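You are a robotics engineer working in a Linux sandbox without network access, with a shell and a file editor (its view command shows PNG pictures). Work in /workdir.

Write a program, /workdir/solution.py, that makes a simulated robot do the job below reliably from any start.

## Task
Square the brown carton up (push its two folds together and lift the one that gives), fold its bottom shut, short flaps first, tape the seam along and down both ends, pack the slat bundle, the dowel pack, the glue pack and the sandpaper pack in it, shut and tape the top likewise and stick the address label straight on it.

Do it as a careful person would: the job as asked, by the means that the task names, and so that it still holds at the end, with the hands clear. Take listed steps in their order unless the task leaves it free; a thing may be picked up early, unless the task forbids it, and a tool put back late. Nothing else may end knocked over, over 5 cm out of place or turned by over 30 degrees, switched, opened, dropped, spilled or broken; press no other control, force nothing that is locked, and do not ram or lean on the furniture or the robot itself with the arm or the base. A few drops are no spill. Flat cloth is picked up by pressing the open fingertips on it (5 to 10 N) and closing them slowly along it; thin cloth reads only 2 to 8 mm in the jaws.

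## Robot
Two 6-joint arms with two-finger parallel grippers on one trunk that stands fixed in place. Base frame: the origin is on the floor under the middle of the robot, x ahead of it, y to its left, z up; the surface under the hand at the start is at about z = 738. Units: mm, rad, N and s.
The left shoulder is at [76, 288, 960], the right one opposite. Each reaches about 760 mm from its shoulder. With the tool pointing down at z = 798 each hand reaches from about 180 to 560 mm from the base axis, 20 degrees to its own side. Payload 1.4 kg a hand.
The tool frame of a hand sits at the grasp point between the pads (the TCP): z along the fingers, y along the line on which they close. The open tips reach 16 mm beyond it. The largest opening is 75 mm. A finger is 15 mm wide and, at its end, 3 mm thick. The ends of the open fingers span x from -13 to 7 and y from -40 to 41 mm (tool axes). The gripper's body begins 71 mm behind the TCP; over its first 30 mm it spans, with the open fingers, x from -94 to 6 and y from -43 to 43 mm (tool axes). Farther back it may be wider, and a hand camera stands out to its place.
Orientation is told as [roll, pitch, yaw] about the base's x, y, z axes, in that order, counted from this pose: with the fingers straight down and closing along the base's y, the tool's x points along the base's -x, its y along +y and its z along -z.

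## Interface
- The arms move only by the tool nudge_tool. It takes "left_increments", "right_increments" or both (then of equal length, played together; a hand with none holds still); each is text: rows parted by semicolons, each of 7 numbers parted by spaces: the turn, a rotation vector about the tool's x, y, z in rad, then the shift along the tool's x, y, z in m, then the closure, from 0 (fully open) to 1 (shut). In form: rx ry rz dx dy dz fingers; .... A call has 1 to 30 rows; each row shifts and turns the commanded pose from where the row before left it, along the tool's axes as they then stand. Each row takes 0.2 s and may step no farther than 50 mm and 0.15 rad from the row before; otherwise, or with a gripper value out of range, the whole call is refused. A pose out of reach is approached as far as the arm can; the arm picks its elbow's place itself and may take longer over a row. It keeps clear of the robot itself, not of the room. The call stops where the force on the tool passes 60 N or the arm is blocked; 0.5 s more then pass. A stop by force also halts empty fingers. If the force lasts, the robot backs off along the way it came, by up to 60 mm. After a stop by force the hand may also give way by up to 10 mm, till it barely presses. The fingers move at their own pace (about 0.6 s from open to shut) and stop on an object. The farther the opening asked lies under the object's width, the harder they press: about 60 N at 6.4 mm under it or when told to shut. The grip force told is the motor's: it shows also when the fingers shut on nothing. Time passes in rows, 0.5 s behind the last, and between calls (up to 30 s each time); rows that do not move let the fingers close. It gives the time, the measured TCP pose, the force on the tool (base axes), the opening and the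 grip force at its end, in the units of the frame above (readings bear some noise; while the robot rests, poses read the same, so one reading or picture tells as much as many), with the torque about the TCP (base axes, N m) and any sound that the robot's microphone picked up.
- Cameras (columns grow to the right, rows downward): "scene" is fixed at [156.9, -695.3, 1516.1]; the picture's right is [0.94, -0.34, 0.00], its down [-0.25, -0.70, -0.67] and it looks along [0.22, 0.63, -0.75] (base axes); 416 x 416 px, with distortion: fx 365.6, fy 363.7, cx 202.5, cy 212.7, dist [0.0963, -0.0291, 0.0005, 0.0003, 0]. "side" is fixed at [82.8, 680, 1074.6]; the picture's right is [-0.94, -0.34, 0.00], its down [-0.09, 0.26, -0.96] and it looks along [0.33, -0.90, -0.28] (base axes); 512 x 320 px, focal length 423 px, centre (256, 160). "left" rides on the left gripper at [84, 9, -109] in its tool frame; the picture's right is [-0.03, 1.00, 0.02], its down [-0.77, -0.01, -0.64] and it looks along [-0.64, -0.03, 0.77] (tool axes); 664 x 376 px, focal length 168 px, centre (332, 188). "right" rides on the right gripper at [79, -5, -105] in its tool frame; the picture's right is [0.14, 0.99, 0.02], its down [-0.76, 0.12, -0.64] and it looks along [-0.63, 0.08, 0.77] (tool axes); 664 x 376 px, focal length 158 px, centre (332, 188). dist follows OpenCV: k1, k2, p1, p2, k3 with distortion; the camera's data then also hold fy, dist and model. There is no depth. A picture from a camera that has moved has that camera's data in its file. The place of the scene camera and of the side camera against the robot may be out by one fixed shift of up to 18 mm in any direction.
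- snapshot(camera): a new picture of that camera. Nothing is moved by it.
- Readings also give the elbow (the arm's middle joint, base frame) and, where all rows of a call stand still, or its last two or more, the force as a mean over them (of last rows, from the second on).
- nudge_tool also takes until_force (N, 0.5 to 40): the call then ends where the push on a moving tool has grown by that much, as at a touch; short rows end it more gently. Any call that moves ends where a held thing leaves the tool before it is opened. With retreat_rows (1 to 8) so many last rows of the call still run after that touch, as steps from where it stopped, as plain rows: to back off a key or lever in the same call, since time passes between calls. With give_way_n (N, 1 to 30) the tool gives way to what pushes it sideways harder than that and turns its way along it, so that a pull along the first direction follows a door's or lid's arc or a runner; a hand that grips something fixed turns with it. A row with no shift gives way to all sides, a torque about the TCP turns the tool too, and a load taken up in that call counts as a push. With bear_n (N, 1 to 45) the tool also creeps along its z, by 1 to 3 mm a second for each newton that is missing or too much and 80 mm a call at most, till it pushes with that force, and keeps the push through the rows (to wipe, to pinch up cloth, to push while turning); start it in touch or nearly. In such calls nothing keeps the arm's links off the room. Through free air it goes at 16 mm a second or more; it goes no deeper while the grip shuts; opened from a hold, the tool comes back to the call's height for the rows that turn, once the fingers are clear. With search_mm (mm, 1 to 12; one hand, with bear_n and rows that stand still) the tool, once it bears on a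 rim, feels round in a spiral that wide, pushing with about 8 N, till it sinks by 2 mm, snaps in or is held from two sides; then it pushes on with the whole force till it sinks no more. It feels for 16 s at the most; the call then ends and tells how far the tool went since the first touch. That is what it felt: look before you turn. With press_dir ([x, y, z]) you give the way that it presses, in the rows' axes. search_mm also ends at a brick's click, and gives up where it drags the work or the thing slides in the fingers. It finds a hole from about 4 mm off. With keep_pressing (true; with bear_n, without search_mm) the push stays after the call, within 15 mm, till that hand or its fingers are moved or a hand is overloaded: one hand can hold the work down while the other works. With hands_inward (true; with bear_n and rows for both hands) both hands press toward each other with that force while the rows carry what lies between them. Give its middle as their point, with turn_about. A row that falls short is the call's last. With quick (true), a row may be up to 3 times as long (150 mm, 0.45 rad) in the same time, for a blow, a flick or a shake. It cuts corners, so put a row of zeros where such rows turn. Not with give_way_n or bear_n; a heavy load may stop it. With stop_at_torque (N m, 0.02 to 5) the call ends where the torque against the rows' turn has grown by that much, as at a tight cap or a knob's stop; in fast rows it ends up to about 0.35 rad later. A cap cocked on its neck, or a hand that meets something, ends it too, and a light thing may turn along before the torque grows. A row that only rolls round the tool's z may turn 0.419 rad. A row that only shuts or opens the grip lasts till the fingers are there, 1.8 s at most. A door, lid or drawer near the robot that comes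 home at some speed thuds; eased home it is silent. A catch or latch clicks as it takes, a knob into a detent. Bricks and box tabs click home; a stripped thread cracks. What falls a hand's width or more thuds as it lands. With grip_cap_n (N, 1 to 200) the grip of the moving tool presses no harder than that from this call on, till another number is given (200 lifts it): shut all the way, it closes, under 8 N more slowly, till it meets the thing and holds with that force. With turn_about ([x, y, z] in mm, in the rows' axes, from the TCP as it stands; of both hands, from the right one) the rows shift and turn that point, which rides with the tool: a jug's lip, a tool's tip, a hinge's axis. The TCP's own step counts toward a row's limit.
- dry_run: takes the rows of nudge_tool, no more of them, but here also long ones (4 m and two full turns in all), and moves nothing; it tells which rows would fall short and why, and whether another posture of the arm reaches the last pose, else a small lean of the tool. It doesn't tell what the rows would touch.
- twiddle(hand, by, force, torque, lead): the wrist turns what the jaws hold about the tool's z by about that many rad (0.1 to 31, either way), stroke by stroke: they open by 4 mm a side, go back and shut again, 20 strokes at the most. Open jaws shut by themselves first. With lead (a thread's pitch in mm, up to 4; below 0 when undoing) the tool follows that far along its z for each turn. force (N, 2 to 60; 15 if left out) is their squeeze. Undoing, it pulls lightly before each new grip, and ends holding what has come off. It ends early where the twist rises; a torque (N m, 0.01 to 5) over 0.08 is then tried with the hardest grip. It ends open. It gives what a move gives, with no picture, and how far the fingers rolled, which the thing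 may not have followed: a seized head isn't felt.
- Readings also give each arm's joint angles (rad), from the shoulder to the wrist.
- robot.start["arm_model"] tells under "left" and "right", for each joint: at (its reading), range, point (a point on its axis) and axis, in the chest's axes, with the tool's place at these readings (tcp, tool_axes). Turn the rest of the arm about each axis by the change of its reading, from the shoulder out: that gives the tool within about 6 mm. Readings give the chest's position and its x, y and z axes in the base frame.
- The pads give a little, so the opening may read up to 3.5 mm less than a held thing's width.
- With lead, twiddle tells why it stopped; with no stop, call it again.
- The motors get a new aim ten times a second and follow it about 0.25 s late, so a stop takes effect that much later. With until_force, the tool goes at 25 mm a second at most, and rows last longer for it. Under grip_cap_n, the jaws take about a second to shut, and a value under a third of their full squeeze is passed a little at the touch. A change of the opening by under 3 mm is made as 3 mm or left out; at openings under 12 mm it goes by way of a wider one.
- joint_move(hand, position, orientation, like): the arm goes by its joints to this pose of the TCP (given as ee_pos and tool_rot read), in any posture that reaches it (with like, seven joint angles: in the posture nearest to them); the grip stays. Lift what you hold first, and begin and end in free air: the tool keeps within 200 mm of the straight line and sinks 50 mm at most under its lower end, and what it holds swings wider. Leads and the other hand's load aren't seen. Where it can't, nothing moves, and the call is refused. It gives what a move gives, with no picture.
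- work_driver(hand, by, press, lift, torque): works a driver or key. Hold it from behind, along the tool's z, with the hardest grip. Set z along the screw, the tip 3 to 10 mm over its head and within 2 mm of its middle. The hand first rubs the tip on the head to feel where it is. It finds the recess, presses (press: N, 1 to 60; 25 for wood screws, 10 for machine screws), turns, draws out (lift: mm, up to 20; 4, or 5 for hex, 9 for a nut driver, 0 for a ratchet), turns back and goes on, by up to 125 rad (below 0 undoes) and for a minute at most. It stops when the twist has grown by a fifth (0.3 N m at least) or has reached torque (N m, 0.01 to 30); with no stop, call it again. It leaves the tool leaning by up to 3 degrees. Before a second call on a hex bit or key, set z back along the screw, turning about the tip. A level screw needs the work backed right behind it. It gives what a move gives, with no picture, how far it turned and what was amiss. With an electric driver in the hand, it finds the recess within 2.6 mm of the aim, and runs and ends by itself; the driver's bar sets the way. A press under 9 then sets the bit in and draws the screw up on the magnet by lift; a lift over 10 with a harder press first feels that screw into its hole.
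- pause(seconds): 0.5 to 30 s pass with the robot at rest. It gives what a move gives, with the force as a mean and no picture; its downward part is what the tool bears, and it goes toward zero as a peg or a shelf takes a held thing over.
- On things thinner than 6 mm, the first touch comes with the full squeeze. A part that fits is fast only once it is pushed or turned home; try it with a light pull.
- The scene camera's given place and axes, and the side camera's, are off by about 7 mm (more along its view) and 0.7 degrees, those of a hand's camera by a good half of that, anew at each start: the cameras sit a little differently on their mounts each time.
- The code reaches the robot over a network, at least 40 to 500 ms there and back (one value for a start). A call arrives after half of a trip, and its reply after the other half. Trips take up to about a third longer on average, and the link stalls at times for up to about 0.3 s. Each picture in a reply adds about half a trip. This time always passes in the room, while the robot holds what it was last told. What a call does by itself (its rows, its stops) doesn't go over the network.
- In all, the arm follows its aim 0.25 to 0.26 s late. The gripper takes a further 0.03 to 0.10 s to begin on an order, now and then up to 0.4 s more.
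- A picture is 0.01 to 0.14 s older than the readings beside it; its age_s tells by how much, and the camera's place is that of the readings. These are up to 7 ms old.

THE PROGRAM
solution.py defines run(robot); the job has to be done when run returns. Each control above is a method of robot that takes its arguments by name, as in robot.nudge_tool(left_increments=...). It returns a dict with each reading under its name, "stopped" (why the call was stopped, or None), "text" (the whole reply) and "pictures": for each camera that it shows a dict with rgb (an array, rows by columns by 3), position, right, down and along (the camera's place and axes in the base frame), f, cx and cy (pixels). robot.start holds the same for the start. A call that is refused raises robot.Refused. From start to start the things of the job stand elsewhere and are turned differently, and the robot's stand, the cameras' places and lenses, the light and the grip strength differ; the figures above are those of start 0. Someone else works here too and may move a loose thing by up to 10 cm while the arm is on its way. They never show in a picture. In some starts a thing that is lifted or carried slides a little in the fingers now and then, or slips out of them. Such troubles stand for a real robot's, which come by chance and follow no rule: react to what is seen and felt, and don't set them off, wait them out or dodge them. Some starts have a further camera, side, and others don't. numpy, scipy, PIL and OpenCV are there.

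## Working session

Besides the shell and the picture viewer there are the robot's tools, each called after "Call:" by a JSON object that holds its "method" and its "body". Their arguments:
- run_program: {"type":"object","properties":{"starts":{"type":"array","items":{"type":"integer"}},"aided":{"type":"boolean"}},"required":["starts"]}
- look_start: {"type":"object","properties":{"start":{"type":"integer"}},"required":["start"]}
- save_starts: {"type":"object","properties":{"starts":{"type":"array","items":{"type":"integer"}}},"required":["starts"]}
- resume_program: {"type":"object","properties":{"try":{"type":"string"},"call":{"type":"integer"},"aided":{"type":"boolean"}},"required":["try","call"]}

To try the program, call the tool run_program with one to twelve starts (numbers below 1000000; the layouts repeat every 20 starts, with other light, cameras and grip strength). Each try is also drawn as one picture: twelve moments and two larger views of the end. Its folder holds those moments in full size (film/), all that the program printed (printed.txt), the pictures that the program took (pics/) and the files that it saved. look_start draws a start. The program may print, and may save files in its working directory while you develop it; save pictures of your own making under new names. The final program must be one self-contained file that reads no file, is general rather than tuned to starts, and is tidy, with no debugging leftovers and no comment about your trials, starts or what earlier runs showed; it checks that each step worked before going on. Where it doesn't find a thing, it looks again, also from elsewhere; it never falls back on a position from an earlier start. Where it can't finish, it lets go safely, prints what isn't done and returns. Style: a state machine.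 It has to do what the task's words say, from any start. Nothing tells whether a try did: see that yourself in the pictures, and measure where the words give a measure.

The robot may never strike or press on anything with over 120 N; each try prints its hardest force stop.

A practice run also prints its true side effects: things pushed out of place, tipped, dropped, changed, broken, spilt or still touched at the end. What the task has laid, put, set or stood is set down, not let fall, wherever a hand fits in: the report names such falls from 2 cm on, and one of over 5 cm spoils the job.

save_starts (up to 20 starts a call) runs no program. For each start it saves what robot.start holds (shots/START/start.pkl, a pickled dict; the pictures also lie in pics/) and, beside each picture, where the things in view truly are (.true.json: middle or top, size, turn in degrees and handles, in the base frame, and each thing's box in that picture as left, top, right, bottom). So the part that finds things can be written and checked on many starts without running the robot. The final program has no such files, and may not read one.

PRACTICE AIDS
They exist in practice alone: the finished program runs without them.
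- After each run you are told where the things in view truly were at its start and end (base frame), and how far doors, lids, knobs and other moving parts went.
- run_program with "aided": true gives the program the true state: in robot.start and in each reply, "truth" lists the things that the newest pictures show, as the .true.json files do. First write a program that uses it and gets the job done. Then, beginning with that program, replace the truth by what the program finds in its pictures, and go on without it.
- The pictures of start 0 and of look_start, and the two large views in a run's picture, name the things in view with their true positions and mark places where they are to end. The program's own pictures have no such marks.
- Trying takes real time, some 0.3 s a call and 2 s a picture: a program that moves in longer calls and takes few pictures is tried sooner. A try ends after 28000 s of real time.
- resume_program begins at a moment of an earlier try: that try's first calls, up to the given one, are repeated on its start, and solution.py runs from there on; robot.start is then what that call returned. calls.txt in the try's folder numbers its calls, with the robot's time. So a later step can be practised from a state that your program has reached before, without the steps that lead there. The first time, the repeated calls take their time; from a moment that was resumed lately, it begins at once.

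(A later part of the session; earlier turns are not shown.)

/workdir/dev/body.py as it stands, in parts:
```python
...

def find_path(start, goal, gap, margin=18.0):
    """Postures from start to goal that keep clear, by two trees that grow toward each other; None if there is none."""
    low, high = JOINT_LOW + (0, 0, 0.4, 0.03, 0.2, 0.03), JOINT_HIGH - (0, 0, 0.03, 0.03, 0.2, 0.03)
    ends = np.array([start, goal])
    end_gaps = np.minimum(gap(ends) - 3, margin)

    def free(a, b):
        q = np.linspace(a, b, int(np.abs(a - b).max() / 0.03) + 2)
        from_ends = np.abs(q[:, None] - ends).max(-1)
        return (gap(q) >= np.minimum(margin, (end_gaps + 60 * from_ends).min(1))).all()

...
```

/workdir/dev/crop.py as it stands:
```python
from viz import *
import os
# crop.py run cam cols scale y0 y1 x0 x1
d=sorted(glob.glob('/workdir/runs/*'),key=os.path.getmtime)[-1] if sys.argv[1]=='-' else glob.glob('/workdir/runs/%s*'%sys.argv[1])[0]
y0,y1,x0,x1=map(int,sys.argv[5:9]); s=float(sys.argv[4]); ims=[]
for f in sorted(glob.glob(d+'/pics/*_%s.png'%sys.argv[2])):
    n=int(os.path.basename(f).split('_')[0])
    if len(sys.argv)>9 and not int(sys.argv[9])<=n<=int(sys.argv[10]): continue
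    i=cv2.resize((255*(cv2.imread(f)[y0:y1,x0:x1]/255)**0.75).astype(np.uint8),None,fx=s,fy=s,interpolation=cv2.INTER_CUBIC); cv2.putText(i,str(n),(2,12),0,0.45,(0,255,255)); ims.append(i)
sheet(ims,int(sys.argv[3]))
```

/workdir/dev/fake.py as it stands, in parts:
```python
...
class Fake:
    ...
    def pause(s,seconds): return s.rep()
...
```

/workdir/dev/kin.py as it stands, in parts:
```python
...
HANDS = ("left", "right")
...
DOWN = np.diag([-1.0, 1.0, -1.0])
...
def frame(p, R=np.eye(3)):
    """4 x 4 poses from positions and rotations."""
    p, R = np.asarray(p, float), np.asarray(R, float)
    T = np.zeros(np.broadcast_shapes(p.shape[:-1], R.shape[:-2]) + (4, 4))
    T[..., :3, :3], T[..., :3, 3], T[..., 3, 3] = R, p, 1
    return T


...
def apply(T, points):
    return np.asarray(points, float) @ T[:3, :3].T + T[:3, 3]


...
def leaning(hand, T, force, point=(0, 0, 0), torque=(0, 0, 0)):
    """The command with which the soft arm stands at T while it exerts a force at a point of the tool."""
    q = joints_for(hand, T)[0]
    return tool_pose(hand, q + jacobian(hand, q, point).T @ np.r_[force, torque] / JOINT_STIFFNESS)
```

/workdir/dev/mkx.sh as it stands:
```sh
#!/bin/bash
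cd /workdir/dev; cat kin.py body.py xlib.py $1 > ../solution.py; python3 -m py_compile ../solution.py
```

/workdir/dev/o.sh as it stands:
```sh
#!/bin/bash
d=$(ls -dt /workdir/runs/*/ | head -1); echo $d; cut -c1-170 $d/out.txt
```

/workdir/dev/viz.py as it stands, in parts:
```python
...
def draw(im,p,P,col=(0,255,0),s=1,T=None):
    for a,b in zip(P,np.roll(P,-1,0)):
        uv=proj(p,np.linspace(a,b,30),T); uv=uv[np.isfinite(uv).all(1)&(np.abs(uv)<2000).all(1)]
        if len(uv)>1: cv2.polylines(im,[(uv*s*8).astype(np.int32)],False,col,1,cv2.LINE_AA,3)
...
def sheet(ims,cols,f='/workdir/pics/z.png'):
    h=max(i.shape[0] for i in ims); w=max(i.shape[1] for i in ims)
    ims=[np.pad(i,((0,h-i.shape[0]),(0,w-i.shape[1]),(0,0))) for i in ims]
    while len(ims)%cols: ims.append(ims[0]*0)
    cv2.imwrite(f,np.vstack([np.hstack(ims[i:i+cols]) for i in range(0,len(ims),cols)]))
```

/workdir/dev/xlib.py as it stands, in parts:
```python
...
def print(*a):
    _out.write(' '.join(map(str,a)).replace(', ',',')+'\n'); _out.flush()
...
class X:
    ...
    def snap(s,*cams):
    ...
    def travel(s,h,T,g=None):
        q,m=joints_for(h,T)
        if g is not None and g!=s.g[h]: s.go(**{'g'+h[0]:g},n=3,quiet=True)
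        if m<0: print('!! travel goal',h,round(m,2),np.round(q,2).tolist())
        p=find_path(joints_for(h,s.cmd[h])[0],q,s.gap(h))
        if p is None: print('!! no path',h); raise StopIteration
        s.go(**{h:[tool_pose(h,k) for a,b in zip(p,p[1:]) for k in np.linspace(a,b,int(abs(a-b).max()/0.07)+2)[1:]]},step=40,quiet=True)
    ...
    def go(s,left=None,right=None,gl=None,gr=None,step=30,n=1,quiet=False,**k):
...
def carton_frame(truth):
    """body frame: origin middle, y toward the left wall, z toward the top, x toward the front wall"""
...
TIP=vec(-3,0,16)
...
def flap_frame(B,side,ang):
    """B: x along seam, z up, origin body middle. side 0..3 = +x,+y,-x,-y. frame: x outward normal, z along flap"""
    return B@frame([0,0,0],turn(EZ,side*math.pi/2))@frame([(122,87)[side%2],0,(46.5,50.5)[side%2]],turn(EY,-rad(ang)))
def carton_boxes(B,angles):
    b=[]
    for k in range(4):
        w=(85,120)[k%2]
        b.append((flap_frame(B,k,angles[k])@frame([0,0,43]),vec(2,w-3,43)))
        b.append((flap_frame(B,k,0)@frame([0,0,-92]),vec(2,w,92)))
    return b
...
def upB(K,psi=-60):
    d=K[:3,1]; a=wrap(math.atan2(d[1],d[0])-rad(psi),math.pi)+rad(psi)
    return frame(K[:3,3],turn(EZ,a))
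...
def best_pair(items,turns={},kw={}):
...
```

Call:
{"method": "resume_program", "body": {"try": "031_start5", "call": 183, "aided": true}}

```text
start 5: the program ran to its end; ended at 343 s after 37 calls; force stops 0; side effects: none; picture: runs/033_start5/film.png
truly, at the start (base frame, mm): brown carton middle [253.0, 16.0, 743.0], turned -90.0 degrees; slat bundle middle [331.0, 262.0, 752.0], turned -170.0 degrees; brown carton inside top [208.0, 16.0, 829.0], turned -90.0 degrees; dowel pack middle [310.0, 343.0, 756.0], turned -34.0 degrees; glue pack middle [477.0, 31.0, 757.0], turned 16.0 degrees; sandpaper pack middle [522.0, 357.0, 752.0], turned -97.0 degrees; address label middle [512.0, -216.0, 816.0], turned -84.0 degrees; brown carton back wall middle [253.0, -154.0, 752.0], turned to 178.0 degrees (shut 90.0, open 0.0); brown carton back top flap middle [347.0, -154.0, 752.0], turned to 0.0 degrees (shut 90.0, open 0.0); brown carton left wall middle [252.0, 51.0, 749.0], turned to 2.0 degrees (shut 90.0, open 0.0); brown carton front top flap middle [346.0, 16.0, 743.0], turned to 0.0 degrees (shut 90.0, open 0.0); brown carton back bottom flap middle [160.0, -154.0, 752.0], turned to 0.0 degrees (shut 90.0, open 0.0); brown carton left top flap middle [342.0, 51.0, 749.0], turned to 0.0 degrees (shut 90.0, open 0.0); brown carton front bottom flap middle [159.0, 15.0, 743.0], turned to 0.0 degrees (shut 90.0, open 0.0); brown carton left bottom flap middle [162.0, 51.0, 749.0], turned to 0.0 degrees (shut 90.0, open 0.0); label feeder middle [538.0, -213.0, 778.0], turned -84.0 degrees
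truly, at the end (base frame, mm): brown carton middle [230.0, -65.0, 877.0], turned -61.0 degrees; slat bundle middle [339.0, 345.0, 752.0], turned -178.0 degrees; brown carton inside top [306.0, -23.0, 922.0], turned -61.0 degrees; dowel pack middle [304.0, 389.0, 756.0], turned 2.0 degrees; glue pack middle [567.0, -4.0, 757.0], turned 44.0 degrees; sandpaper pack middle [522.0, 357.0, 752.0], turned -97.0 degrees; address label middle [512.0, -216.0, 816.0], turned -84.0 degrees; brown carton back bottom flap middle [384.0, 13.0, 971.0], turned to 1.7 degrees (shut 90.0, open 0.0); brown carton front bottom flap middle [233.0, -63.0, 971.0], turned to 4.6 degrees (shut 90.0, open 0.0); brown carton right bottom flap middle [347.0, -95.0, 914.0], turned to 102.9 degrees (shut 90.0, open 0.0); brown carton left bottom flap middle [268.0, 42.0, 920.0], turned to 95.1 degrees (shut 90.0, open 0.0); brown carton back wall middle [385.0, 13.0, 877.0], turned to 92.3 degrees (shut 90.0, open 0.0); brown carton right wall middle [366.0, -132.0, 877.0], turned to 87.7 degrees (shut 90.0, open 0.0); brown carton left wall middle [249.0, 81.0, 877.0], turned to 87.7 degrees (shut 90.0, open 0.0); brown carton front top flap middle [230.0, -65.0, 783.0], turned to 0.4 degrees (shut 90.0, open 0.0); brown carton right top flap middle [366.0, -133.0, 787.0], turned to -0.2 degrees (shut 90.0, open 0.0)
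truly, parts that move: brown carton back wall turns from 90 (shut) to 0 (open) degrees: 178 at the start, 91.6 to 178 on the way, 92.3 at the end; brown carton back top flap turns from 90 (shut) to 0 (open) degrees: 0 at the start, 0 to 2.7 on the way, 2 at the end; brown carton left wall turns from 90 (shut) to 0 (open) degrees: 2 at the start, 2 to 88.4 on the way, 87.7 at the end; brown carton front top flap turns from 90 (shut) to 0 (open) degrees: 0 at the start, 0 to 4.2 on the way, 0.4 at the end; brown carton back bottom flap turns from 90 (shut) to 0 (open) degrees: 0 at the start, -1.7 to 4.8 on the way, 1.7 at the end; brown carton left top flap turns from 90 (shut) to 0 (open) degrees: 0 at the start, -0.5 to 0 on the way, -0.5 at the end; brown carton front bottom flap turns from 90 (shut) to 0 (open) degrees: 0 at the start, 0 to 16.9 on the way, 4.6 at the end; brown carton left bottom flap turns from 90 (shut) to 0 (open) degrees: 0 at the start, 0 to 157 on the way, 95.1 at the end
```

```bash
cd /workdir; dev/o.sh
```

```text
/workdir/runs/033_start5/
   snap 0 scene K[374   1 877] rpy[ 30   0 180] lbf=75 lw=88 rbf=73
   snap 1 side K[374   1 877] rpy[ 30   0 180] lbf=75 lw=88 rbf=73
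   turn gap 11 l 9 az   0 tilt 20 cam[-0.9  0.  -0.3] r 19 az  72 tilt 10 cam[ 0.2 -1.  -0.2]
l t278 [324,74,936] err [5,-3,8] [-1,-2,0] F [0,0,2] w 0.0 
r t278 [413,-75,942] err [2,2,12] [1,-1,0] F [-1,0,4] w 0.0 
   snap 2 side K[374   1 877] rpy[ 30   0 180] lbf=97 lw=88 rbf=106
l t280 [321,81,915] err [15,-14,10] [-3,-4,0] F [1,-2,4] w 0.0 
r t280 [416,-75,924] err [-2,18,15] [4,-1,1] F [-3,2,4] w 0.0 
   snap 3 side K[374   1 877] rpy[ 30   0 180] lbf=131 lw=88 rbf=136
l t282 [316,90,906] err [21,-21,12] [-5,-5,0] F [1,-3,4] w 0.0 
r t282 [420,-86,908] err [-6,20,6] [4,0,1] F [-2,2,2] w 0.0 
   snap 4 side K[374   1 877] rpy[ 30   0 180] lbf=149 lw=88 rbf=165
l t284 [314,95,904] err [28,-31,14] [-7,-7,0] F [2,-4,5] w 0.0 
r t284 [422,-90,907] err [-12,30,8] [5,1,2] F [-4,7,5] w 0.0 
   snap 5 side K[374   1 877] rpy[ 30   0 180] lbf=157 lw=88 rbf=169
   snap 6 side K[374   1 877] rpy[ 30   0 180] lbf=157 lw=88 rbf=169
   snap 7 side K[376  -1 877] rpy[ 30   0 180] lbf=95 lw=88 rbf=103
   snap 8 side K[376  -1 877] rpy[ 30   0 180] lbf=95 lw=88 rbf=103
   turn gap 31 l 24 az -86 tilt 60 cam[-0.9  0.2 -0.4] r 27 az  29 tilt 60 cam[-0.3 -0.5 -0.8]
l t322 [438,52,996] err [9,5,1] [0,-2,0] F [3,1,1] w 0.0 
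r t322 [312,-35,1026] err [10,9,29] [5,-4,-1] F [0,-2,4] w 0.0 
   snap 9 side K[356  -3 877] rpy[ 26   0 180] bbf=4 ftf=3 lbf=95 lw=88 rbf=103
l t324 [421,42,986] err [13,5,4] [0,-3,1] F [1,0,1] w 0.0 
r t324 [328,-26,1013] err [9,9,30] [6,-4,-1] F [0,-1,6] w 0.0 
   snap 10 side K[338 -11 877] rpy[ 26   0 180] bbf=5 fbf=4 ftf=4 lbf=95 lw=88 rbf=103
l t326 [402,34,964] err [9,2,5] [0,-3,0] F [0,0,0] w 0.0 
r t326 [333,-27,965] err [5,4,7] [2,-1,-1] F [1,0,0] w 0.0 
   snap 11 side K[315 -22 877] rpy[  27    0 -180] fbf=3 lbf=95 lw=88 rbf=103
l t328 [400,35,940] err [13,4,7] [-1,-3,1] F [2,1,0] w 0.0 
r t328 [338,-23,951] err [8,10,25] [4,-3,0] F [-3,0,6] w 0.0 
   snap 12 side K[315 -22 877] rpy[ 27   0 180] fbf=12 lbf=95 lw=88 rbf=103
l t331 [399,37,923] err [11,3,9] [0,-3,1] F [2,2,2] w 0.0 
r t331 [346,-17,952] err [19,21,49] [8,-7,-1] F [-2,-2,11] w 0.0 
   snap 13 side K[315 -22 877] rpy[ 27   0 180] fbf=17 lbf=95 lw=88 rbf=103
   snap 14 side K[315 -22 877] rpy[ 27   0 180] fbf=17 lbf=95 lw=88 rbf=103
   snap 15 side K[308 -26 877] rpy[ 29   0 180] fbf=5 lbf=95 lw=88 rbf=103
```

```bash
cd /workdir; sed -n 198,212p runs/033_start5/calls.txt | tr '\n' ' '; ls runs/033_start5/pics | tr '\n' ' '; python3 dev/crop.py - side 4 1.8 70 250 150 350 240 258
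```

```text
198 292.7 s pause 199 292.8 s snapshot 200 295.5 s nudge_tool 201 295.6 s snapshot 202 306.3 s pause 203 306.4 s snapshot 204 307.7 s nudge_tool 205 314.8 s nudge_tool 206 320.4 s nudge_tool 207 322.5 s nudge_tool 208 322.6 s snapshot 209 324.5 s nudge_tool 210 324.6 s snapshot 211 326.5 s nudge_tool 212 326.6 s snapshot 226_scene.json 226_scene.png 227_side.json 227_side.png 233_side.json 233_side.png 235_side.json 235_side.png 238_side.json 238_side.png 240_side.json 240_side.png 242_side.json 242_side.png 244_side.json 244_side.png 247_side.json 247_side.png 253_side.json 253_side.png 255_side.json 255_side.png 257_side.json 257_side.png 259_side.json 259_side.png 261_side.json 261_side.png 263_side.json 263_side.png 266_side.json 266_side.png 
```

View /workdir/pics/z.png

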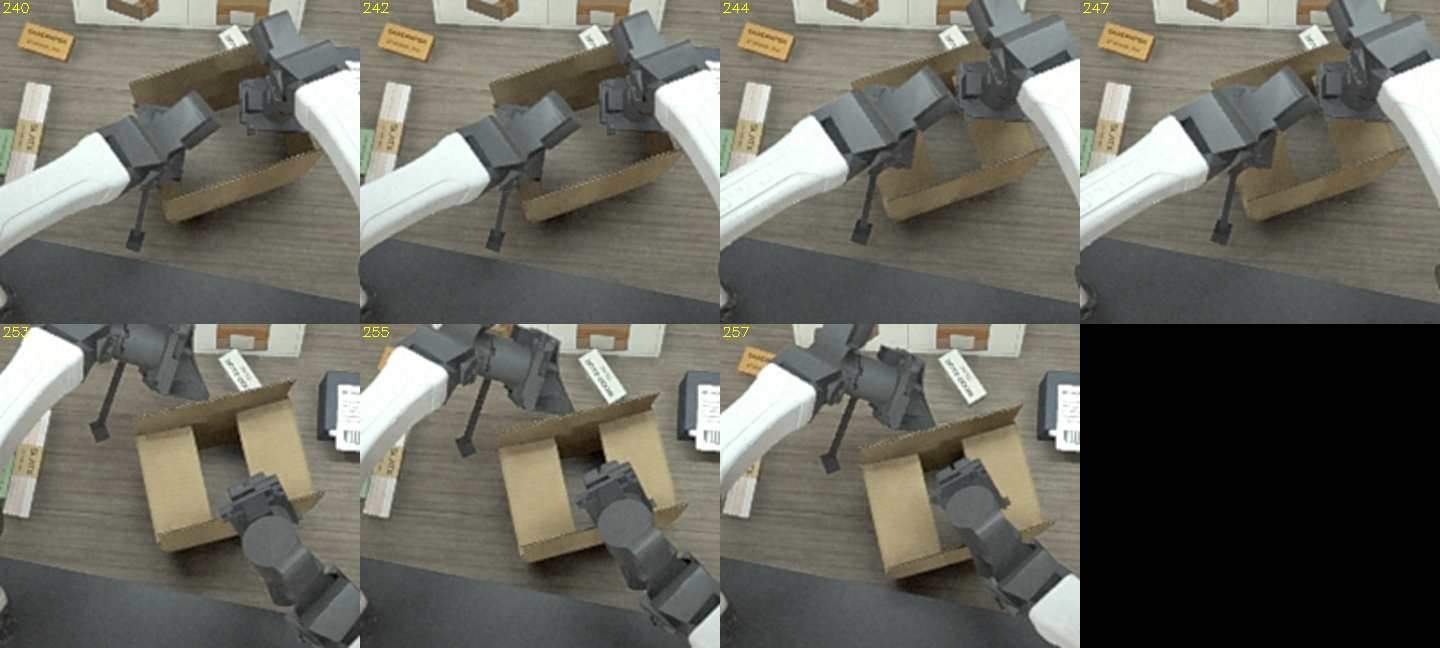

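```bash
cd /workdir/dev; cat >> xlib.py <<'E'
def fold(x,side,steps,ang,r=64,hold=6):
    top=steps[-1][0]; B=upB(x.K)
    def pt(h,a,out=0): return apply(flap_frame(B,side[h],a),[6+out,0,r])
    R=best_pair({h:[(pt(h,a,o),carton_boxes(B,ang(a))) for a,o in[(steps[0][0],20)]+[(s[0],0) for s in steps]] for h in HANDS})
    def P(h,a,F=0,out=0): return leaning(h,frame(pt(h,a,out)-R[h]@TIP,R[h]),-F*flap_frame(B,side[h],a)[:3,0],TIP)
    a0=steps[0][0]; x.cb=carton_boxes(B,ang(a0))
    for h in HANDS: x.travel(h,P(h,a0,0,25),1); x.snap('side'); B=upB(x.K)
    for a,F in steps[1:]:
        x.go(*[[P(h,k,F) for k in np.linspace(a0,a,6)] for h in HANDS]); a0=a; x.snap('side')
    x.r.pause(seconds=hold)
    x.go(*[[P(h,k) for k in np.linspace(top,top/2,8)]+[P(h,top/2,0,30)] for h in HANDS],quiet=True); x.snap('side')
E
cat > x1.py <<'E'
def main(x):
    x.snap('scene','side')
    fold(x,{'right':3,'left':1},((0,0),(30,2),(60,4),(92,7)),lambda a:[90,a,90,a])
E
./mkx.sh x1.py; python3 fake.py 033 8; cat /tmp/fake/out.txt | grep turn
```

```text
fake done
   turn gap 32 l 25 az-101 tilt 60 cam[ 0.3  0.4 -0.8] r 27 az  14 tilt 60 cam[-0.  -0.9 -0.4]
```

Call:
{"method": "resume_program", "body": {"try": "033_start5", "call": 202, "aided": true}}

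```text
start 5: the program ran to its end; ended at 336 s after 15 calls; force stops 0; side effects: none; picture: runs/034_start5/film.png
truly, at the start (base frame, mm): brown carton middle [253.0, 16.0, 743.0], turned -90.0 degrees; slat bundle middle [331.0, 262.0, 752.0], turned -170.0 degrees; brown carton inside top [208.0, 16.0, 829.0], turned -90.0 degrees; dowel pack middle [310.0, 343.0, 756.0], turned -34.0 degrees; glue pack middle [477.0, 31.0, 757.0], turned 16.0 degrees; sandpaper pack middle [522.0, 357.0, 752.0], turned -97.0 degrees; address label middle [512.0, -216.0, 816.0], turned -84.0 degrees; brown carton back wall middle [253.0, -154.0, 752.0], turned to 178.0 degrees (shut 90.0, open 0.0); brown carton back top flap middle [347.0, -154.0, 752.0], turned to 0.0 degrees (shut 90.0, open 0.0); brown carton left wall middle [252.0, 51.0, 749.0], turned to 2.0 degrees (shut 90.0, open 0.0); brown carton front top flap middle [346.0, 16.0, 743.0], turned to 0.0 degrees (shut 90.0, open 0.0); brown carton back bottom flap middle [160.0, -154.0, 752.0], turned to 0.0 degrees (shut 90.0, open 0.0); brown carton left top flap middle [342.0, 51.0, 749.0], turned to 0.0 degrees (shut 90.0, open 0.0); brown carton front bottom flap middle [159.0, 15.0, 743.0], turned to 0.0 degrees (shut 90.0, open 0.0); brown carton left bottom flap middle [162.0, 51.0, 749.0], turned to 0.0 degrees (shut 90.0, open 0.0); label feeder middle [538.0, -213.0, 778.0], turned -84.0 degrees
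truly, at the end (base frame, mm): brown carton middle [206.0, -81.0, 877.0], turned -68.0 degrees; slat bundle middle [339.0, 345.0, 752.0], turned -178.0 degrees; brown carton inside top [287.0, -49.0, 922.0], turned -68.0 degrees; dowel pack middle [304.0, 389.0, 756.0], turned 2.0 degrees; glue pack middle [567.0, -4.0, 757.0], turned 44.0 degrees; sandpaper pack middle [522.0, 357.0, 752.0], turned -97.0 degrees; address label middle [512.0, -216.0, 816.0], turned -84.0 degrees; brown carton back bottom flap middle [369.0, -24.0, 971.0], turned to 1.6 degrees (shut 90.0, open 0.0); brown carton front bottom flap middle [227.0, -73.0, 965.0], turned to 30.3 degrees (shut 90.0, open 0.0); brown carton right bottom flap middle [319.0, -126.0, 914.0], turned to 102.7 degrees (shut 90.0, open 0.0); brown carton left bottom flap middle [258.0, 21.0, 920.0], turned to 94.9 degrees (shut 90.0, open 0.0); brown carton back wall middle [370.0, -23.0, 877.0], turned to 92.3 degrees (shut 90.0, open 0.0); brown carton right wall middle [333.0, -166.0, 877.0], turned to 87.7 degrees (shut 90.0, open 0.0); brown carton left wall middle [244.0, 61.0, 877.0], turned to 87.7 degrees (shut 90.0, open 0.0); brown carton back top flap middle [370.0, -23.0, 783.0], turned to 0.3 degrees (shut 90.0, open 0.0); brown carton front top flap middle [208.0, -80.0, 783.0], turned to 2.3 degrees (shut 90.0, open 0.0)
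truly, parts that move: brown carton back wall turns from 90 (shut) to 0 (open) degrees: 178 at the start, 91.6 to 178 on the way, 92.3 at the end; brown carton back top flap turns from 90 (shut) to 0 (open) degrees: 0 at the start, 0 to 2.7 on the way, 0.3 at the end; brown carton left wall turns from 90 (shut) to 0 (open) degrees: 2 at the start, 2 to 88.4 on the way, 87.7 at the end; brown carton front top flap turns from 90 (shut) to 0 (open) degrees: 0 at the start, 0 to 5.7 on the way, 2.3 at the end; brown carton back bottom flap turns from 90 (shut) to 0 (open) degrees: 0 at the start, -1.7 to 6.3 on the way, 1.6 at the end; brown carton left top flap turns from 90 (shut) to 0 (open) degrees: 0 at the start, -0.5 to 0 on the way, -0.5 at the end; brown carton front bottom flap turns from 90 (shut) to 0 (open) degrees: 0 at the start, 0 to 64.7 on the way, 30.3 at the end; brown carton left bottom flap turns from 90 (shut) to 0 (open) degrees: 0 at the start, 0 to 157 on the way, 94.9 at the end
```

```bash
cd /workdir; dev/o.sh; python3 dev/crop.py - side 4 1.8 70 250 150 350
```

```text
/workdir/runs/034_start5/
   snap 0 scene K[376  -1 877] rpy[ 30   0 180] lbf=95 lw=88 rbf=103
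   snap 1 side K[376  -1 877] rpy[ 30   0 180] lbf=95 lw=88 rbf=103
   turn gap 31 l 27 az -86 tilt 60 cam[-1.   0.1 -0.2] r 27 az  29 tilt 60 cam[-0.5 -0.  -0.8]
   snap 2 side K[376  -1 877] rpy[ 30   0 180] btf=3 lbf=95 lw=88 rbf=103
   snap 3 side K[365 -10 877] rpy[  25    0 -180] btf=2 lbf=95 lw=88 rbf=103
l t322 [412,30,992] err [4,2,2] [0,-1,0] F [1,1,0] w 0.0 
r t322 [306,-39,1008] err [8,4,17] [3,-3,0] F [-1,-1,3] w 0.0 
   snap 4 side K[326 -26 878] rpy[ 25   0 180] lbf=95 lw=88 rbf=103
l t324 [398,25,965] err [18,4,10] [0,-4,2] F [4,0,1] w 0.0 
r t324 [332,-26,996] err [17,13,43] [6,-6,0] F [-2,-2,8] w 0.0 
   snap 5 side K[316 -30 877] rpy[ 26   0 180] bbf=6 fbf=25 ftf=6 lbf=95 lw=88 rbf=103
l t326 [377,28,911] err [1,2,7] [0,-1,0] F [1,0,1] w 0.0 
r t326 [330,-25,951] err [26,29,63] [10,-8,1] F [-1,-2,21] w 0.0 
   snap 6 side K[291 -45 882] rpy[ 25   0 174] fbf=64 lbf=95 lw=88 rbf=103
   snap 7 side K[288 -52 877] rpy[  22    0 -180] fbf=30 lbf=95 lw=88 rbf=103
```

View /workdir/pics/z.png

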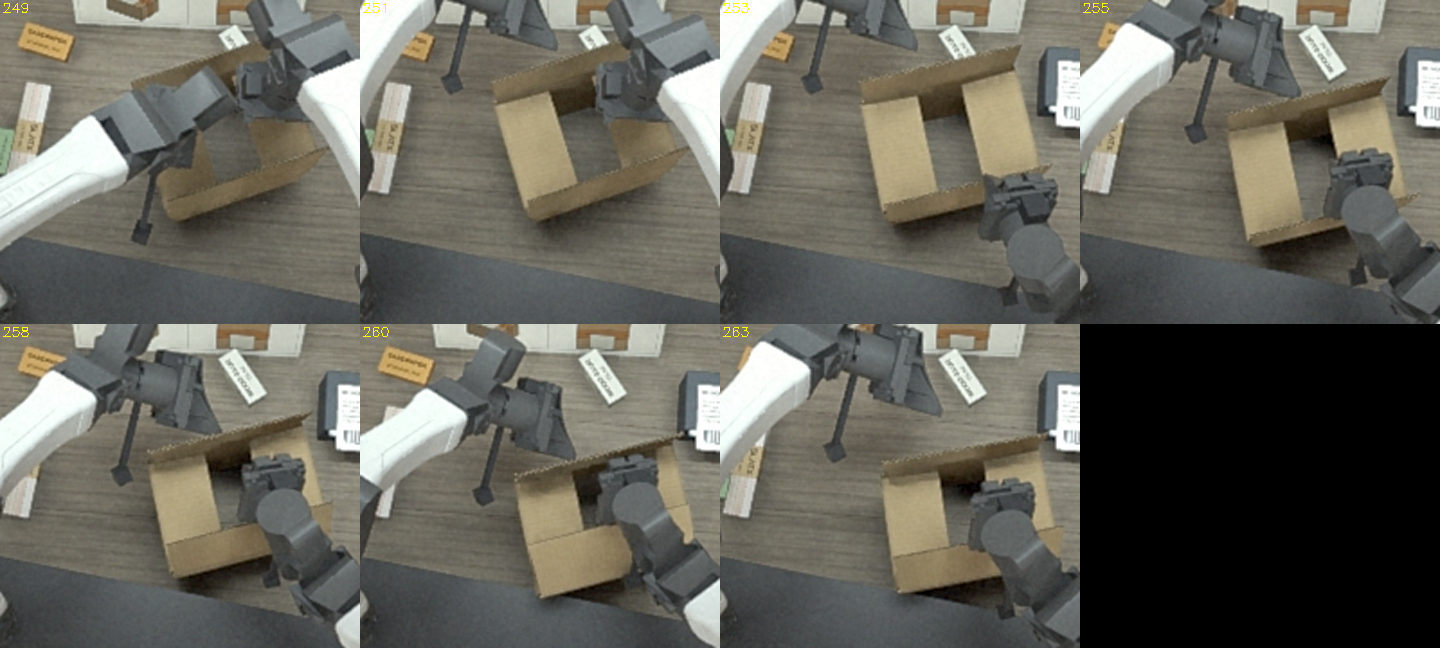

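```bash
cd /workdir/dev; cat > over.py <<'E'
from viz import *
import os
os.chdir('/tmp/fake'); exec(open('/workdir/dev/body.py').read()+open('/workdir/dev/xlib.py').read()); del print
d=glob.glob('/workdir/runs/%s*'%sys.argv[1])[0]; L=pickle.load(open(d+'/log.pkl','rb')); s=float(sys.argv[2]); y0,y1,x0,x1=[int(int(k)*s) for k in sys.argv[3:7]]; ims=[]
for i in map(int,sys.argv[7:]):
    l=L[i]; p=l['pic']; im=cv2.resize((255*(p['rgb'][...,::-1]/255)**.7).astype(np.uint8),None,fx=s,fy=s,interpolation=cv2.INTER_CUBIC); K=carton_frame(l['truth'])
    if K is not None:
        for sx in(1,-1): draw(im,p,apply(K,[[sx*87,117,-136],[sx*87,-117,-136],[sx*87,-117,136],[sx*87,117,136]]),(0,255,0),s)
    for h in HANDS:
        r=l['read']; T=frame(r[h+'_ee_pos'],Rotation.from_euler('xyz',r[h+'_tool_rot']).as_matrix()@DOWN)
        draw(im,p,apply(T,[[7,0,16],[-13,0,16],[-94,0,-71],[6,0,-71]]),(0,0,255),s); draw(im,p,apply(T,[[6,43,-71],[6,-43,-71],[-94,-43,-71],[-94,43,-71]]),(0,255,255),s); draw(im,p,apply(T,[[-44,0,-135],[82,0,-107]]),(255,0,255),s)
    ims.append(im[y0:y1,x0:x1])
sheet(ims,2 if len(ims)!=3 else 3)
E
python3 over.py 034 3.5 50 260 150 370 3 4
```

```text
(no output)
```

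View /workdir/pics/z.png

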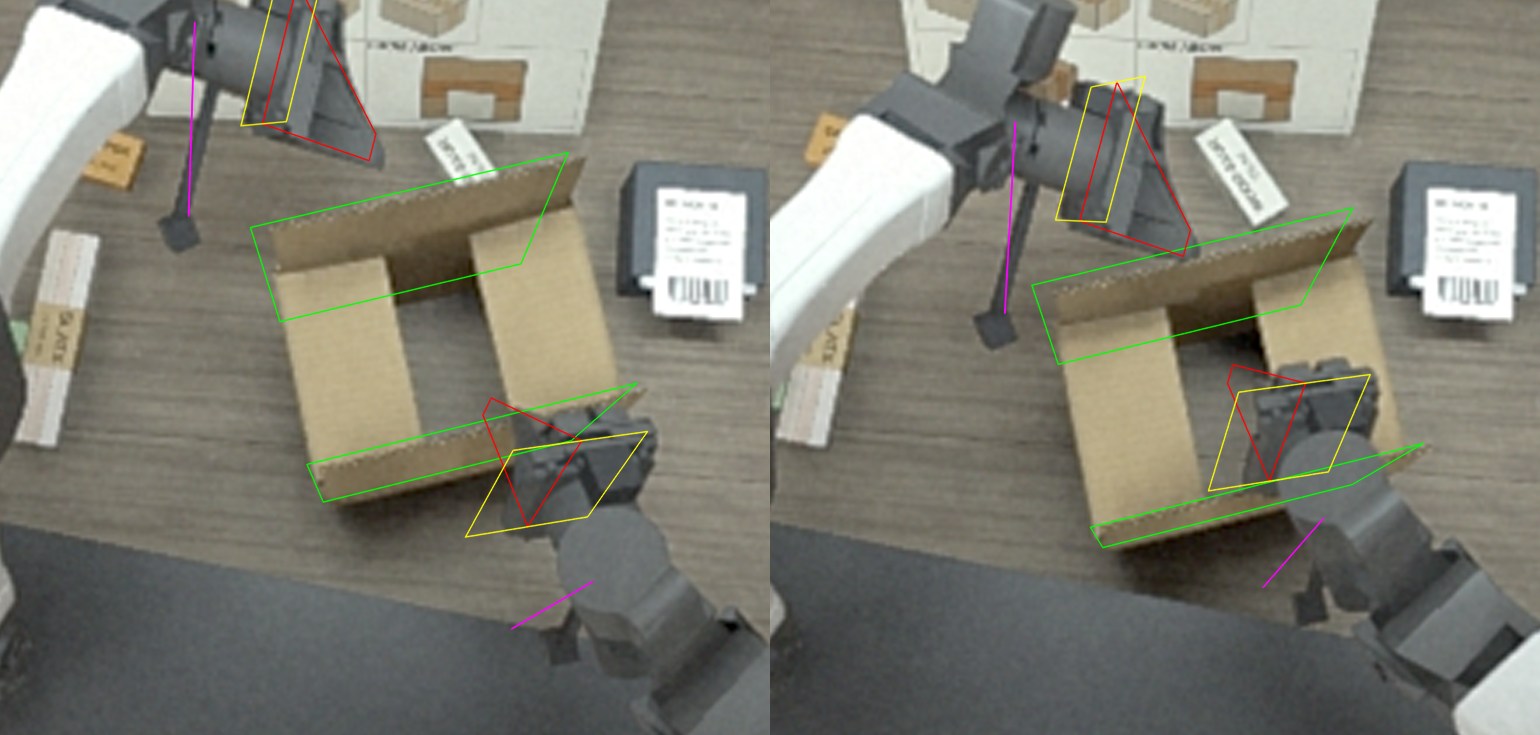

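```bash
cd /workdir/dev; python3 - <<'E'
import pickle
L=pickle.load(open('/workdir/runs/034_start5/log.pkl','rb'))
for i in (2,3): print({k:v for k,v in L[i]['read'].items() if k.startswith('right')})
E
sed -i 's/def find_path(start, goal, gap, margin=18.0)/def find_path(start, goal, gap, margin=35.0)/; s/end_gaps + 60 \* from_ends/end_gaps + 70 * from_ends/' body.py; sed -i 's/def fold(x,side,steps,ang,r=64/def fold(x,side,steps,ang,r=54/' xlib.py; ./mkx.sh x1.py; time python3 fake.py 033 8; cat /tmp/fake/out.txt | grep -v snap
```

```text
{'right_ee_pos': [415.1, -77.9, 982.9], 'right_tool_rot': [-0.094, -0.162, 1.782], 'right_force': [-0.1, -0.4, -0.4], 'right_ft_torque': [0.03, 0.02, 0.04], 'right_gripper_width': 0.0, 'right_grip_force': 44.6, 'right_joint angles': [0.609, 0.515, 0.0, 1.152, 1.326, 1.457, -1.155], 'right_elbow': [183.1, -214.1, 1190.0]}
{'right_ee_pos': [280.1, -58.7, 1041.6], 'right_tool_rot': [0.682, -1.087, -0.256], 'right_force': [1.8, -1.0, 6.8], 'right_ft_torque': [-0.01, -0.07, 0.01], 'right_gripper_width': 0.0, 'right_grip_force': 44.5, 'right_joint angles': [1.009, -0.588, 0.0, 2.433, 0.145, 2.056, 0.525], 'right_elbow': [-7.1, -407.0, 1180.1], "right joints allow a turn about the tool's z of": [1.571, -2.793]}
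fake done
   turn gap 50 l 26 az-101 tilt 60 cam[-0.6  0.5 -0.6] r 27 az  26 tilt 30 cam[ 0.6 -0.8  0.1]
  >> ['']
  >> ['']
  >> ['']
  >> ['']
l t296 [412,20,975] err [0,0,0] [0,0,0] F [-1,0,0] w 0.0 
r t296 [298,-49,987] err [0,0,0] [0,0,0] F [-1,0,-1] w 0.0 
  >> ['']
l t296 [390,15,946] err [0,0,0] [0,0,0] F [-1,0,0] w 0.0 
r t296 [313,-44,960] err [0,0,0] [0,0,0] F [-1,0,-1] w 0.0 
  >> ['']
l t296 [389,21,900] err [0,0,0] [0,0,0] F [-1,0,0] w 0.0 
r t296 [304,-55,911] err [0,0,0] [0,0,0] F [-1,0,-1] w 0.0 
  >> ['']
real	0m2.152s
user	0m2.115s
sys	0m0.184s
```

Call:
{"method": "resume_program", "body": {"try": "033_start5", "call": 202, "aided": true}}

```text
start 5: the program ran to its end; ended at 334 s after 15 calls; force stops 0; side effects: none; picture: runs/035_start5/film.png
truly, at the start (base frame, mm): brown carton middle [253.0, 16.0, 743.0], turned -90.0 degrees; slat bundle middle [331.0, 262.0, 752.0], turned -170.0 degrees; brown carton inside top [208.0, 16.0, 829.0], turned -90.0 degrees; dowel pack middle [310.0, 343.0, 756.0], turned -34.0 degrees; glue pack middle [477.0, 31.0, 757.0], turned 16.0 degrees; sandpaper pack middle [522.0, 357.0, 752.0], turned -97.0 degrees; address label middle [512.0, -216.0, 816.0], turned -84.0 degrees; brown carton back wall middle [253.0, -154.0, 752.0], turned to 178.0 degrees (shut 90.0, open 0.0); brown carton back top flap middle [347.0, -154.0, 752.0], turned to 0.0 degrees (shut 90.0, open 0.0); brown carton left wall middle [252.0, 51.0, 749.0], turned to 2.0 degrees (shut 90.0, open 0.0); brown carton front top flap middle [346.0, 16.0, 743.0], turned to 0.0 degrees (shut 90.0, open 0.0); brown carton back bottom flap middle [160.0, -154.0, 752.0], turned to 0.0 degrees (shut 90.0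, open 0.0); brown carton left top flap middle [342.0, 51.0, 749.0], turned to 0.0 degrees (shut 90.0, open 0.0); brown carton front bottom flap middle [159.0, 15.0, 743.0], turned to 0.0 degrees (shut 90.0, open 0.0); brown carton left bottom flap middle [162.0, 51.0, 749.0], turned to 0.0 degrees (shut 90.0, open 0.0); label feeder middle [538.0, -213.0, 778.0], turned -84.0 degrees
truly, at the end (base frame, mm): brown carton middle [335.0, -20.0, 877.0], turned -54.0 degrees; slat bundle middle [339.0, 345.0, 752.0], turned -178.0 degrees; brown carton inside top [405.0, 32.0, 922.0], turned -54.0 degrees; dowel pack middle [304.0, 389.0, 756.0], turned 2.0 degrees; glue pack middle [571.0, 36.0, 757.0], turned 67.0 degrees; sandpaper pack middle [522.0, 357.0, 752.0], turned -97.0 degrees; address label middle [512.0, -216.0, 816.0], turned -84.0 degrees; brown carton front bottom flap middle [335.0, -20.0, 971.0], turned to -0.5 degrees (shut 90.0, open 0.0); brown carton back bottom flap middle [451.0, 58.0, 954.0], turned to 52.6 degrees (shut 90.0, open 0.0); brown carton left bottom flap middle [359.0, 91.0, 920.0], turned to 95.1 degrees (shut 90.0, open 0.0); brown carton right bottom flap middle [456.0, -34.0, 914.0], turned to 103.1 degrees (shut 90.0, open 0.0); brown carton back wall middle [479.0, 78.0, 877.0], turned to 92.3 degrees (shut 90.0, open 0.0); brown carton left wall middle [335.0, 127.0, 877.0], turned to 87.7 degrees (shut 90.0, open 0.0); brown carton right wall middle [479.0, -69.0, 877.0], turned to 87.7 degrees (shut 90.0, open 0.0); brown carton front top flap middle [335.0, -20.0, 783.0], turned to -0.9 degrees (shut 90.0, open 0.0); brown carton back top flap middle [475.0, 75.0, 783.0], turned to 6.1 degrees (shut 90.0, open 0.0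)
truly, parts that move: brown carton back wall turns from 90 (shut) to 0 (open) degrees: 178 at the start, 91.6 to 178 on the way, 92.3 at the end; brown carton back top flap turns from 90 (shut) to 0 (open) degrees: 0 at the start, 0 to 16.2 on the way, 6.1 at the end; brown carton left wall turns from 90 (shut) to 0 (open) degrees: 2 at the start, 2 to 88.4 on the way, 87.7 at the end; brown carton front top flap turns from 90 (shut) to 0 (open) degrees: 0 at the start, -12.8 to 0.7 on the way, -0.9 at the end; brown carton back bottom flap turns from 90 (shut) to 0 (open) degrees: 0 at the start, -1.7 to 90.5 on the way, 52.6 at the end; brown carton left top flap turns from 90 (shut) to 0 (open) degrees: 0 at the start, -0.5 to 0 on the way, -0.5 at the end; brown carton front bottom flap turns from 90 (shut) to 0 (open) degrees: 0 at the start, -0.5 to 12 on the way, -0.5 at the end; brown carton left bottom flap turns from 90 (shut) to 0 (open) degrees: 0 at the start, 0 to 95.2 on the way, 95.1 at the end
```

```bash
cd /workdir; dev/o.sh; tail -1 runs/035*/calls.txt
```

```text
/workdir/runs/035_start5/
   snap 0 scene K[376  -1 877] rpy[ 30   0 180] lbf=95 lw=88 rbf=103
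   snap 1 side K[376  -1 877] rpy[ 30   0 180] lbf=95 lw=88 rbf=103
   turn gap 49 l 27 az -86 tilt 60 cam[-1.   0.1 -0.2] r 27 az  26 tilt 30 cam[ 0.6 -0.8  0.1]
   snap 2 side K[376  -1 877] rpy[ 30   0 180] btf=3 lbf=95 lw=88 rbf=103
   snap 3 side K[376  -1 877] rpy[ 30   0 180] btf=3 lbf=95 lw=88 rbf=103
l t320 [446,56,989] err [26,12,8] [1,-6,3] F [8,3,2] w 0.0 
r t320 [309,-49,994] err [-8,-13,2] [-2,1,0] F [-7,-4,3] w 0.0 
   snap 4 side K[377   2 877] rpy[ 33   0 180] bbf=14 btf=4 fbf=12 lbf=95 lw=88 rbf=103
l t322 [439,47,973] err [41,12,22] [-1,-10,4] F [6,4,5] w 0.0 
r t322 [316,-53,964] err [-14,-25,-1] [-5,3,-1] F [-5,-3,5] w 0.0 
   snap 5 side K[382   7 877] rpy[  35    0 -180] bbf=38 btf=5 fbf=4 ftf=-3 lbf=95 lw=88 rbf=103
l t324 [412,40,933] err [16,-1,28] [-3,-5,0] F [1,2,3] w 0.0 
r t324 [327,-42,946] err [6,-4,31] [1,-3,-1] F [-6,-3,14] w 0.0 
   snap 6 side K[397  17 875] rpy[  35    0 -180] bbf=90 btf=16 ftf=-13 lbf=95 lw=88 rbf=103
   snap 7 side K[407  29 877] rpy[  36    0 -180] bbf=53 btf=6 lbf=95 lw=88 rbf=103
217 334.3 s snapshot
```

```bash
cd /workdir/dev; cat >> xlib.py <<'E'
def fold1(x,h,side,angs,ang,r=58,hold=5,cap=12):
    o='left' if h=='right' else 'right'; B=upB(x.K); top=angs[-1]
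    def pt(k,a,out=0): return apply(flap_frame(B,side,a),[6+out,0,r]) if k==h else apply(flap_frame(B,(side+2)%4,0),[4+out,0,-12])
    R=best_pair({k:[(pt(k,a,u),carton_boxes(B,ang(a))) for a,u in[(angs[0],20)]+[(a,0) for a in angs[::2]+angs[-1:]]] for k in HANDS})
    F={k:np.zeros(3) for k in HANDS}
    def P(k,a,out=0): return leaning(k,frame(pt(k,a,out)-R[k]@TIP,R[k]),F[k],TIP)
    a0=angs[0]; x.cb=carton_boxes(B,ang(a0))
    for k in HANDS: x.travel(k,P(k,a0,25),1)
    for a in angs:
        x.go(*[[P(k,b) for b in np.linspace(a0,a,3)[1:]] for k in HANDS],step=10); a0=a; x.snap('side')
        n=flap_frame(B,side,a)[:3,0]; f=np.clip(n@x.last[h+'_force'],0,cap); F[h]=-f*flap_frame(B,side,a+6)[:3,0]; F[o]=-F[h]*[1,1,0]*(a<85)
    x.r.pause(seconds=hold); F={k:np.zeros(3) for k in HANDS}
    x.go(*[[P(k,b) for b in np.linspace(top,top/2,8)]+[P(k,top/2,30)] for k in HANDS],quiet=True); x.snap('side')
E
cat > x1.py <<'E'
def main(x):
    x.snap('scene','side')
    fold1(x,'left',1,[0,12,24,40,60,80,92],lambda a:[90,a,90,0])
    fold1(x,'right',3,[0,12,24,40,60,80,92],lambda a:[90,53,90,a])
E
./mkx.sh x1.py; time python3 fake.py 033 8; cat /tmp/fake/out.txt | grep turn
```

```text
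fake done
   turn gap 105 l 26 az-101 tilt 60 cam[-0.6  0.5 -0.6] r 27 az   0 tilt 40 cam[ 0.7 -0.5  0.6]
   turn gap 51 l 27 az -98 tilt 50 cam[-0.6 -0.5  0.7] r 27 az  26 tilt 30 cam[-0.8 -0.4 -0.5]
real	0m4.907s
user	0m4.438s
sys	0m0.554s
```

Call:
{"method": "resume_program", "body": {"try": "033_start5", "call": 202, "aided": true}}

```text
start 5: the program ran to its end; ended at 372 s after 41 calls; force stops 0; side effects: none; picture: runs/036_start5/film.png
truly, at the start (base frame, mm): brown carton middle [253.0, 16.0, 743.0], turned -90.0 degrees; slat bundle middle [331.0, 262.0, 752.0], turned -170.0 degrees; brown carton inside top [208.0, 16.0, 829.0], turned -90.0 degrees; dowel pack middle [310.0, 343.0, 756.0], turned -34.0 degrees; glue pack middle [477.0, 31.0, 757.0], turned 16.0 degrees; sandpaper pack middle [522.0, 357.0, 752.0], turned -97.0 degrees; address label middle [512.0, -216.0, 816.0], turned -84.0 degrees; brown carton back wall middle [253.0, -154.0, 752.0], turned to 178.0 degrees (shut 90.0, open 0.0); brown carton back top flap middle [347.0, -154.0, 752.0], turned to 0.0 degrees (shut 90.0, open 0.0); brown carton left wall middle [252.0, 51.0, 749.0], turned to 2.0 degrees (shut 90.0, open 0.0); brown carton front top flap middle [346.0, 16.0, 743.0], turned to 0.0 degrees (shut 90.0, open 0.0); brown carton back bottom flap middle [160.0, -154.0, 752.0], turned to 0.0 degrees (shut 90.0, open 0.0); brown carton left top flap middle [342.0, 51.0, 749.0], turned to 0.0 degrees (shut 90.0, open 0.0); brown carton front bottom flap middle [159.0, 15.0, 743.0], turned to 0.0 degrees (shut 90.0, open 0.0); brown carton left bottom flap middle [162.0, 51.0, 749.0], turned to 0.0 degrees (shut 90.0, open 0.0); label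 feeder middle [538.0, -213.0, 778.0], turned -84.0 degrees
truly, at the end (base frame, mm): brown carton middle [285.0, -63.0, 877.0], turned -51.0 degrees; slat bundle middle [339.0, 345.0, 752.0], turned -178.0 degrees; dowel pack middle [304.0, 389.0, 756.0], turned 2.0 degrees; glue pack middle [567.0, -4.0, 757.0], turned 44.0 degrees; sandpaper pack middle [522.0, 357.0, 752.0], turned -97.0 degrees; address label middle [512.0, -216.0, 816.0], turned -84.0 degrees; brown carton front bottom flap middle [293.0, -57.0, 970.0], turned to 13.6 degrees (shut 90.0, open 0.0); brown carton back bottom flap middle [421.0, 39.0, 971.0], turned to 4.6 degrees (shut 90.0, open 0.0); brown carton back wall middle [424.0, 41.0, 877.0], turned to 92.3 degrees (shut 90.0, open 0.0); brown carton right bottom flap middle [406.0, -72.0, 914.0], turned to 102.8 degrees (shut 90.0, open 0.0); brown carton left bottom flap middle [304.0, 49.0, 920.0], turned to 95.0 degrees (shut 90.0, open 0.0); brown carton back top flap middle [423.0, 39.0, 783.0], turned to 2.6 degrees (shut 90.0, open 0.0); brown carton left wall middle [278.0, 84.0, 877.0], turned to 87.7 degrees (shut 90.0, open 0.0); brown carton right wall middle [431.0, -106.0, 877.0], turned to 87.7 degrees (shut 90.0, open 0.0); brown carton front top flap middle [285.0, -63.0, 783.0], turned to 0.2 degrees (shut 90.0, open 0.0); brown carton left top flap middle [278.0, 84.0, 787.0], turned to -0.5 degrees (shut 90.0, open 0.0)
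truly, parts that move: brown carton back wall turns from 90 (shut) to 0 (open) degrees: 178 at the start, 90.6 to 178 on the way, 92.3 at the end; brown carton back top flap turns from 90 (shut) to 0 (open) degrees: 0 at the start, 0 to 6.1 on the way, 2.6 at the end; brown carton left wall turns from 90 (shut) to 0 (open) degrees: 2 at the start, 2 to 89.4 on the way, 87.7 at the end; brown carton front top flap turns from 90 (shut) to 0 (open) degrees: 0 at the start, -11.8 to 10.9 on the way, 0.2 at the end; brown carton back bottom flap turns from 90 (shut) to 0 (open) degrees: 0 at the start, -1.7 to 17.5 on the way, 4.6 at the end; brown carton left top flap turns from 90 (shut) to 0 (open) degrees: 0 at the start, -0.5 to 0 on the way, -0.5 at the end; brown carton front bottom flap turns from 90 (shut) to 0 (open) degrees: 0 at the start, 0 to 28.5 on the way, 13.6 at the end; brown carton left bottom flap turns from 90 (shut) to 0 (open) degrees: 0 at the start, 0 to 95.2 on the way, 95 at the end
```

```bash
cd /workdir; dev/o.sh | sed 's/lbf=95 lw=88 rbf=103//; s/ w 0.0//'; tail -1 runs/036*/calls.txt
```

```text
/workdir/runs/036_start5/
   snap 0 scene K[376  -1 877] rpy[ 30   0 180] 
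   snap 1 side K[376  -1 877] rpy[ 30   0 180] 
   turn gap 94 l 27 az -86 tilt 60 cam[-1.   0.1 -0.2] r 27 az   0 tilt 40 cam[ 0.5 -0.7  0.5]
l t322 [456,62,996] err [3,3,3] [0,-1,0] F [0,0,1] 
r t322 [290,-53,930] err [2,-5,1] [-1,0,0] F [0,-1,0] 
   snap 2 side K[374  -2 877] rpy[  30    0 -180] 
l t323 [451,60,996] err [9,6,3] [0,-2,1] F [2,1,1] 
r t323 [290,-53,930] err [2,-5,1] [-1,0,0] F [-2,-1,0] 
   snap 3 side K[375  -3 878] rpy[ 30   0 180] bbf=4 
l t325 [440,54,994] err [21,11,6] [1,-5,2] F [2,3,2] 
r t325 [291,-53,930] err [-2,-12,-5] [-3,1,0] F [-4,-1,1] 
   snap 4 side K[367   6 884] rpy[ 38   0 175] bbf=10 fbf=4 
l t326 [437,52,986] err [34,16,10] [1,-8,4] F [5,5,3] 
r t326 [291,-54,930] err [-4,-14,-6] [-3,2,0] F [-5,-3,2] 
   snap 5 side K[366   6 883] rpy[ 38   0 176] bbf=14 btf=3 fbf=4 
l t328 [435,52,962] err [57,21,17] [1,-13,6] F [8,8,5] 
r t328 [289,-58,930] err [-10,-24,-11] [-6,3,0] F [-8,-5,1] 
   snap 6 side K[362   1 879] rpy[ 39   0 178] bbf=15 btf=3 fbf=3 ftf=8 
l t330 [439,54,941] err [66,18,31] [0,-16,6] F [8,7,7] 
r t330 [288,-60,930] err [-8,-22,-9] [-6,3,-1] F [-7,-5,3] 
   snap 7 side K[359  -1 877] rpy[ 39   0 180] bbf=7 fbf=3 ftf=11 
l t331 [438,55,927] err [52,14,29] [-1,-12,5] F [6,4,4] 
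r t331 [286,-63,929] err [-3,-16,-2] [-4,1,-1] F [-6,-3,2] 
   snap 8 side K[357  -3 877] rpy[ 40   0 180] fbf=4 ftf=3 
   snap 9 side K[348 -14 877] rpy[  33    0 -180] lbf=95 lw=89 rbf=103
   turn gap 46 l 27 az -77 tilt 30 cam[-0.4  0.8 -0.5] r 27 az  26 tilt 30 cam[-0.8 -0.4 -0.5]
l t353 [428,51,931] err [7,5,2] [0,-1,1] F [2,0,1] 
r t353 [260,-74,997] err [0,-5,-1] [-1,0,0] F [-1,0,0] 
   snap 10 side K[341 -18 877] rpy[ 35   0 180] bbf=6 fbf=6 
l t355 [424,51,930] err [11,8,2] [1,-2,1] F [1,3,-2] 
r t355 [270,-70,996] err [-8,-12,-6] [-3,2,0] F [-2,-3,1] 
   snap 11 side K[342 -18 877] rpy[  36    0 -180] bbf=9 fbf=12 
l t356 [416,51,929] err [15,14,1] [2,-3,1] F [3,4,0] 
r t356 [282,-65,994] err [-13,-20,-8] [-5,3,0] F [-5,-4,3] 
   snap 12 side K[345 -15 877] rpy[  39    0 -180] bbf=14 fbf=17 
l t358 [416,52,929] err [29,20,2] [3,-6,2] F [6,5,0] 
r t358 [284,-65,982] err [-29,-33,-12] [-8,7,1] F [-7,-6,5] 
   snap 13 side K[346 -14 877] rpy[ 39   0 180] bbf=14 fbf=22 
l t359 [418,54,929] err [36,24,1] [4,-7,3] F [7,7,0] 
r t359 [285,-68,963] err [-37,-40,-7] [-9,8,1] F [-8,-7,8] 
   snap 14 side K[348 -12 877] rpy[ 39   0 180] bbf=15 btf=3 fbf=28 
l t361 [421,55,928] err [28,21,1] [3,-6,2] F [6,6,1] 
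r t361 [287,-67,958] err [-24,-27,27] [-4,3,2] F [-9,-6,20] 
   snap 15 side K[351 -10 877] rpy[ 39   0 180] bbf=16 btf=5 fbf=28 ftf=-4 
l t363 [430,61,929] err [13,17,1] [2,-3,1] F [1,5,-1] 
r t363 [289,-62,949] err [1,-3,41] [1,-2,1] F [-7,-5,22] 
   snap 16 side K[358  -3 876] rpy[ 39   0 180] bbf=17 btf=6 fbf=28 ftf=-12 
   snap 17 side K[354 -11 877] rpy[ 39   0 180] bbf=5 btf=3 fbf=14 
243 371.5 s snapshot
```

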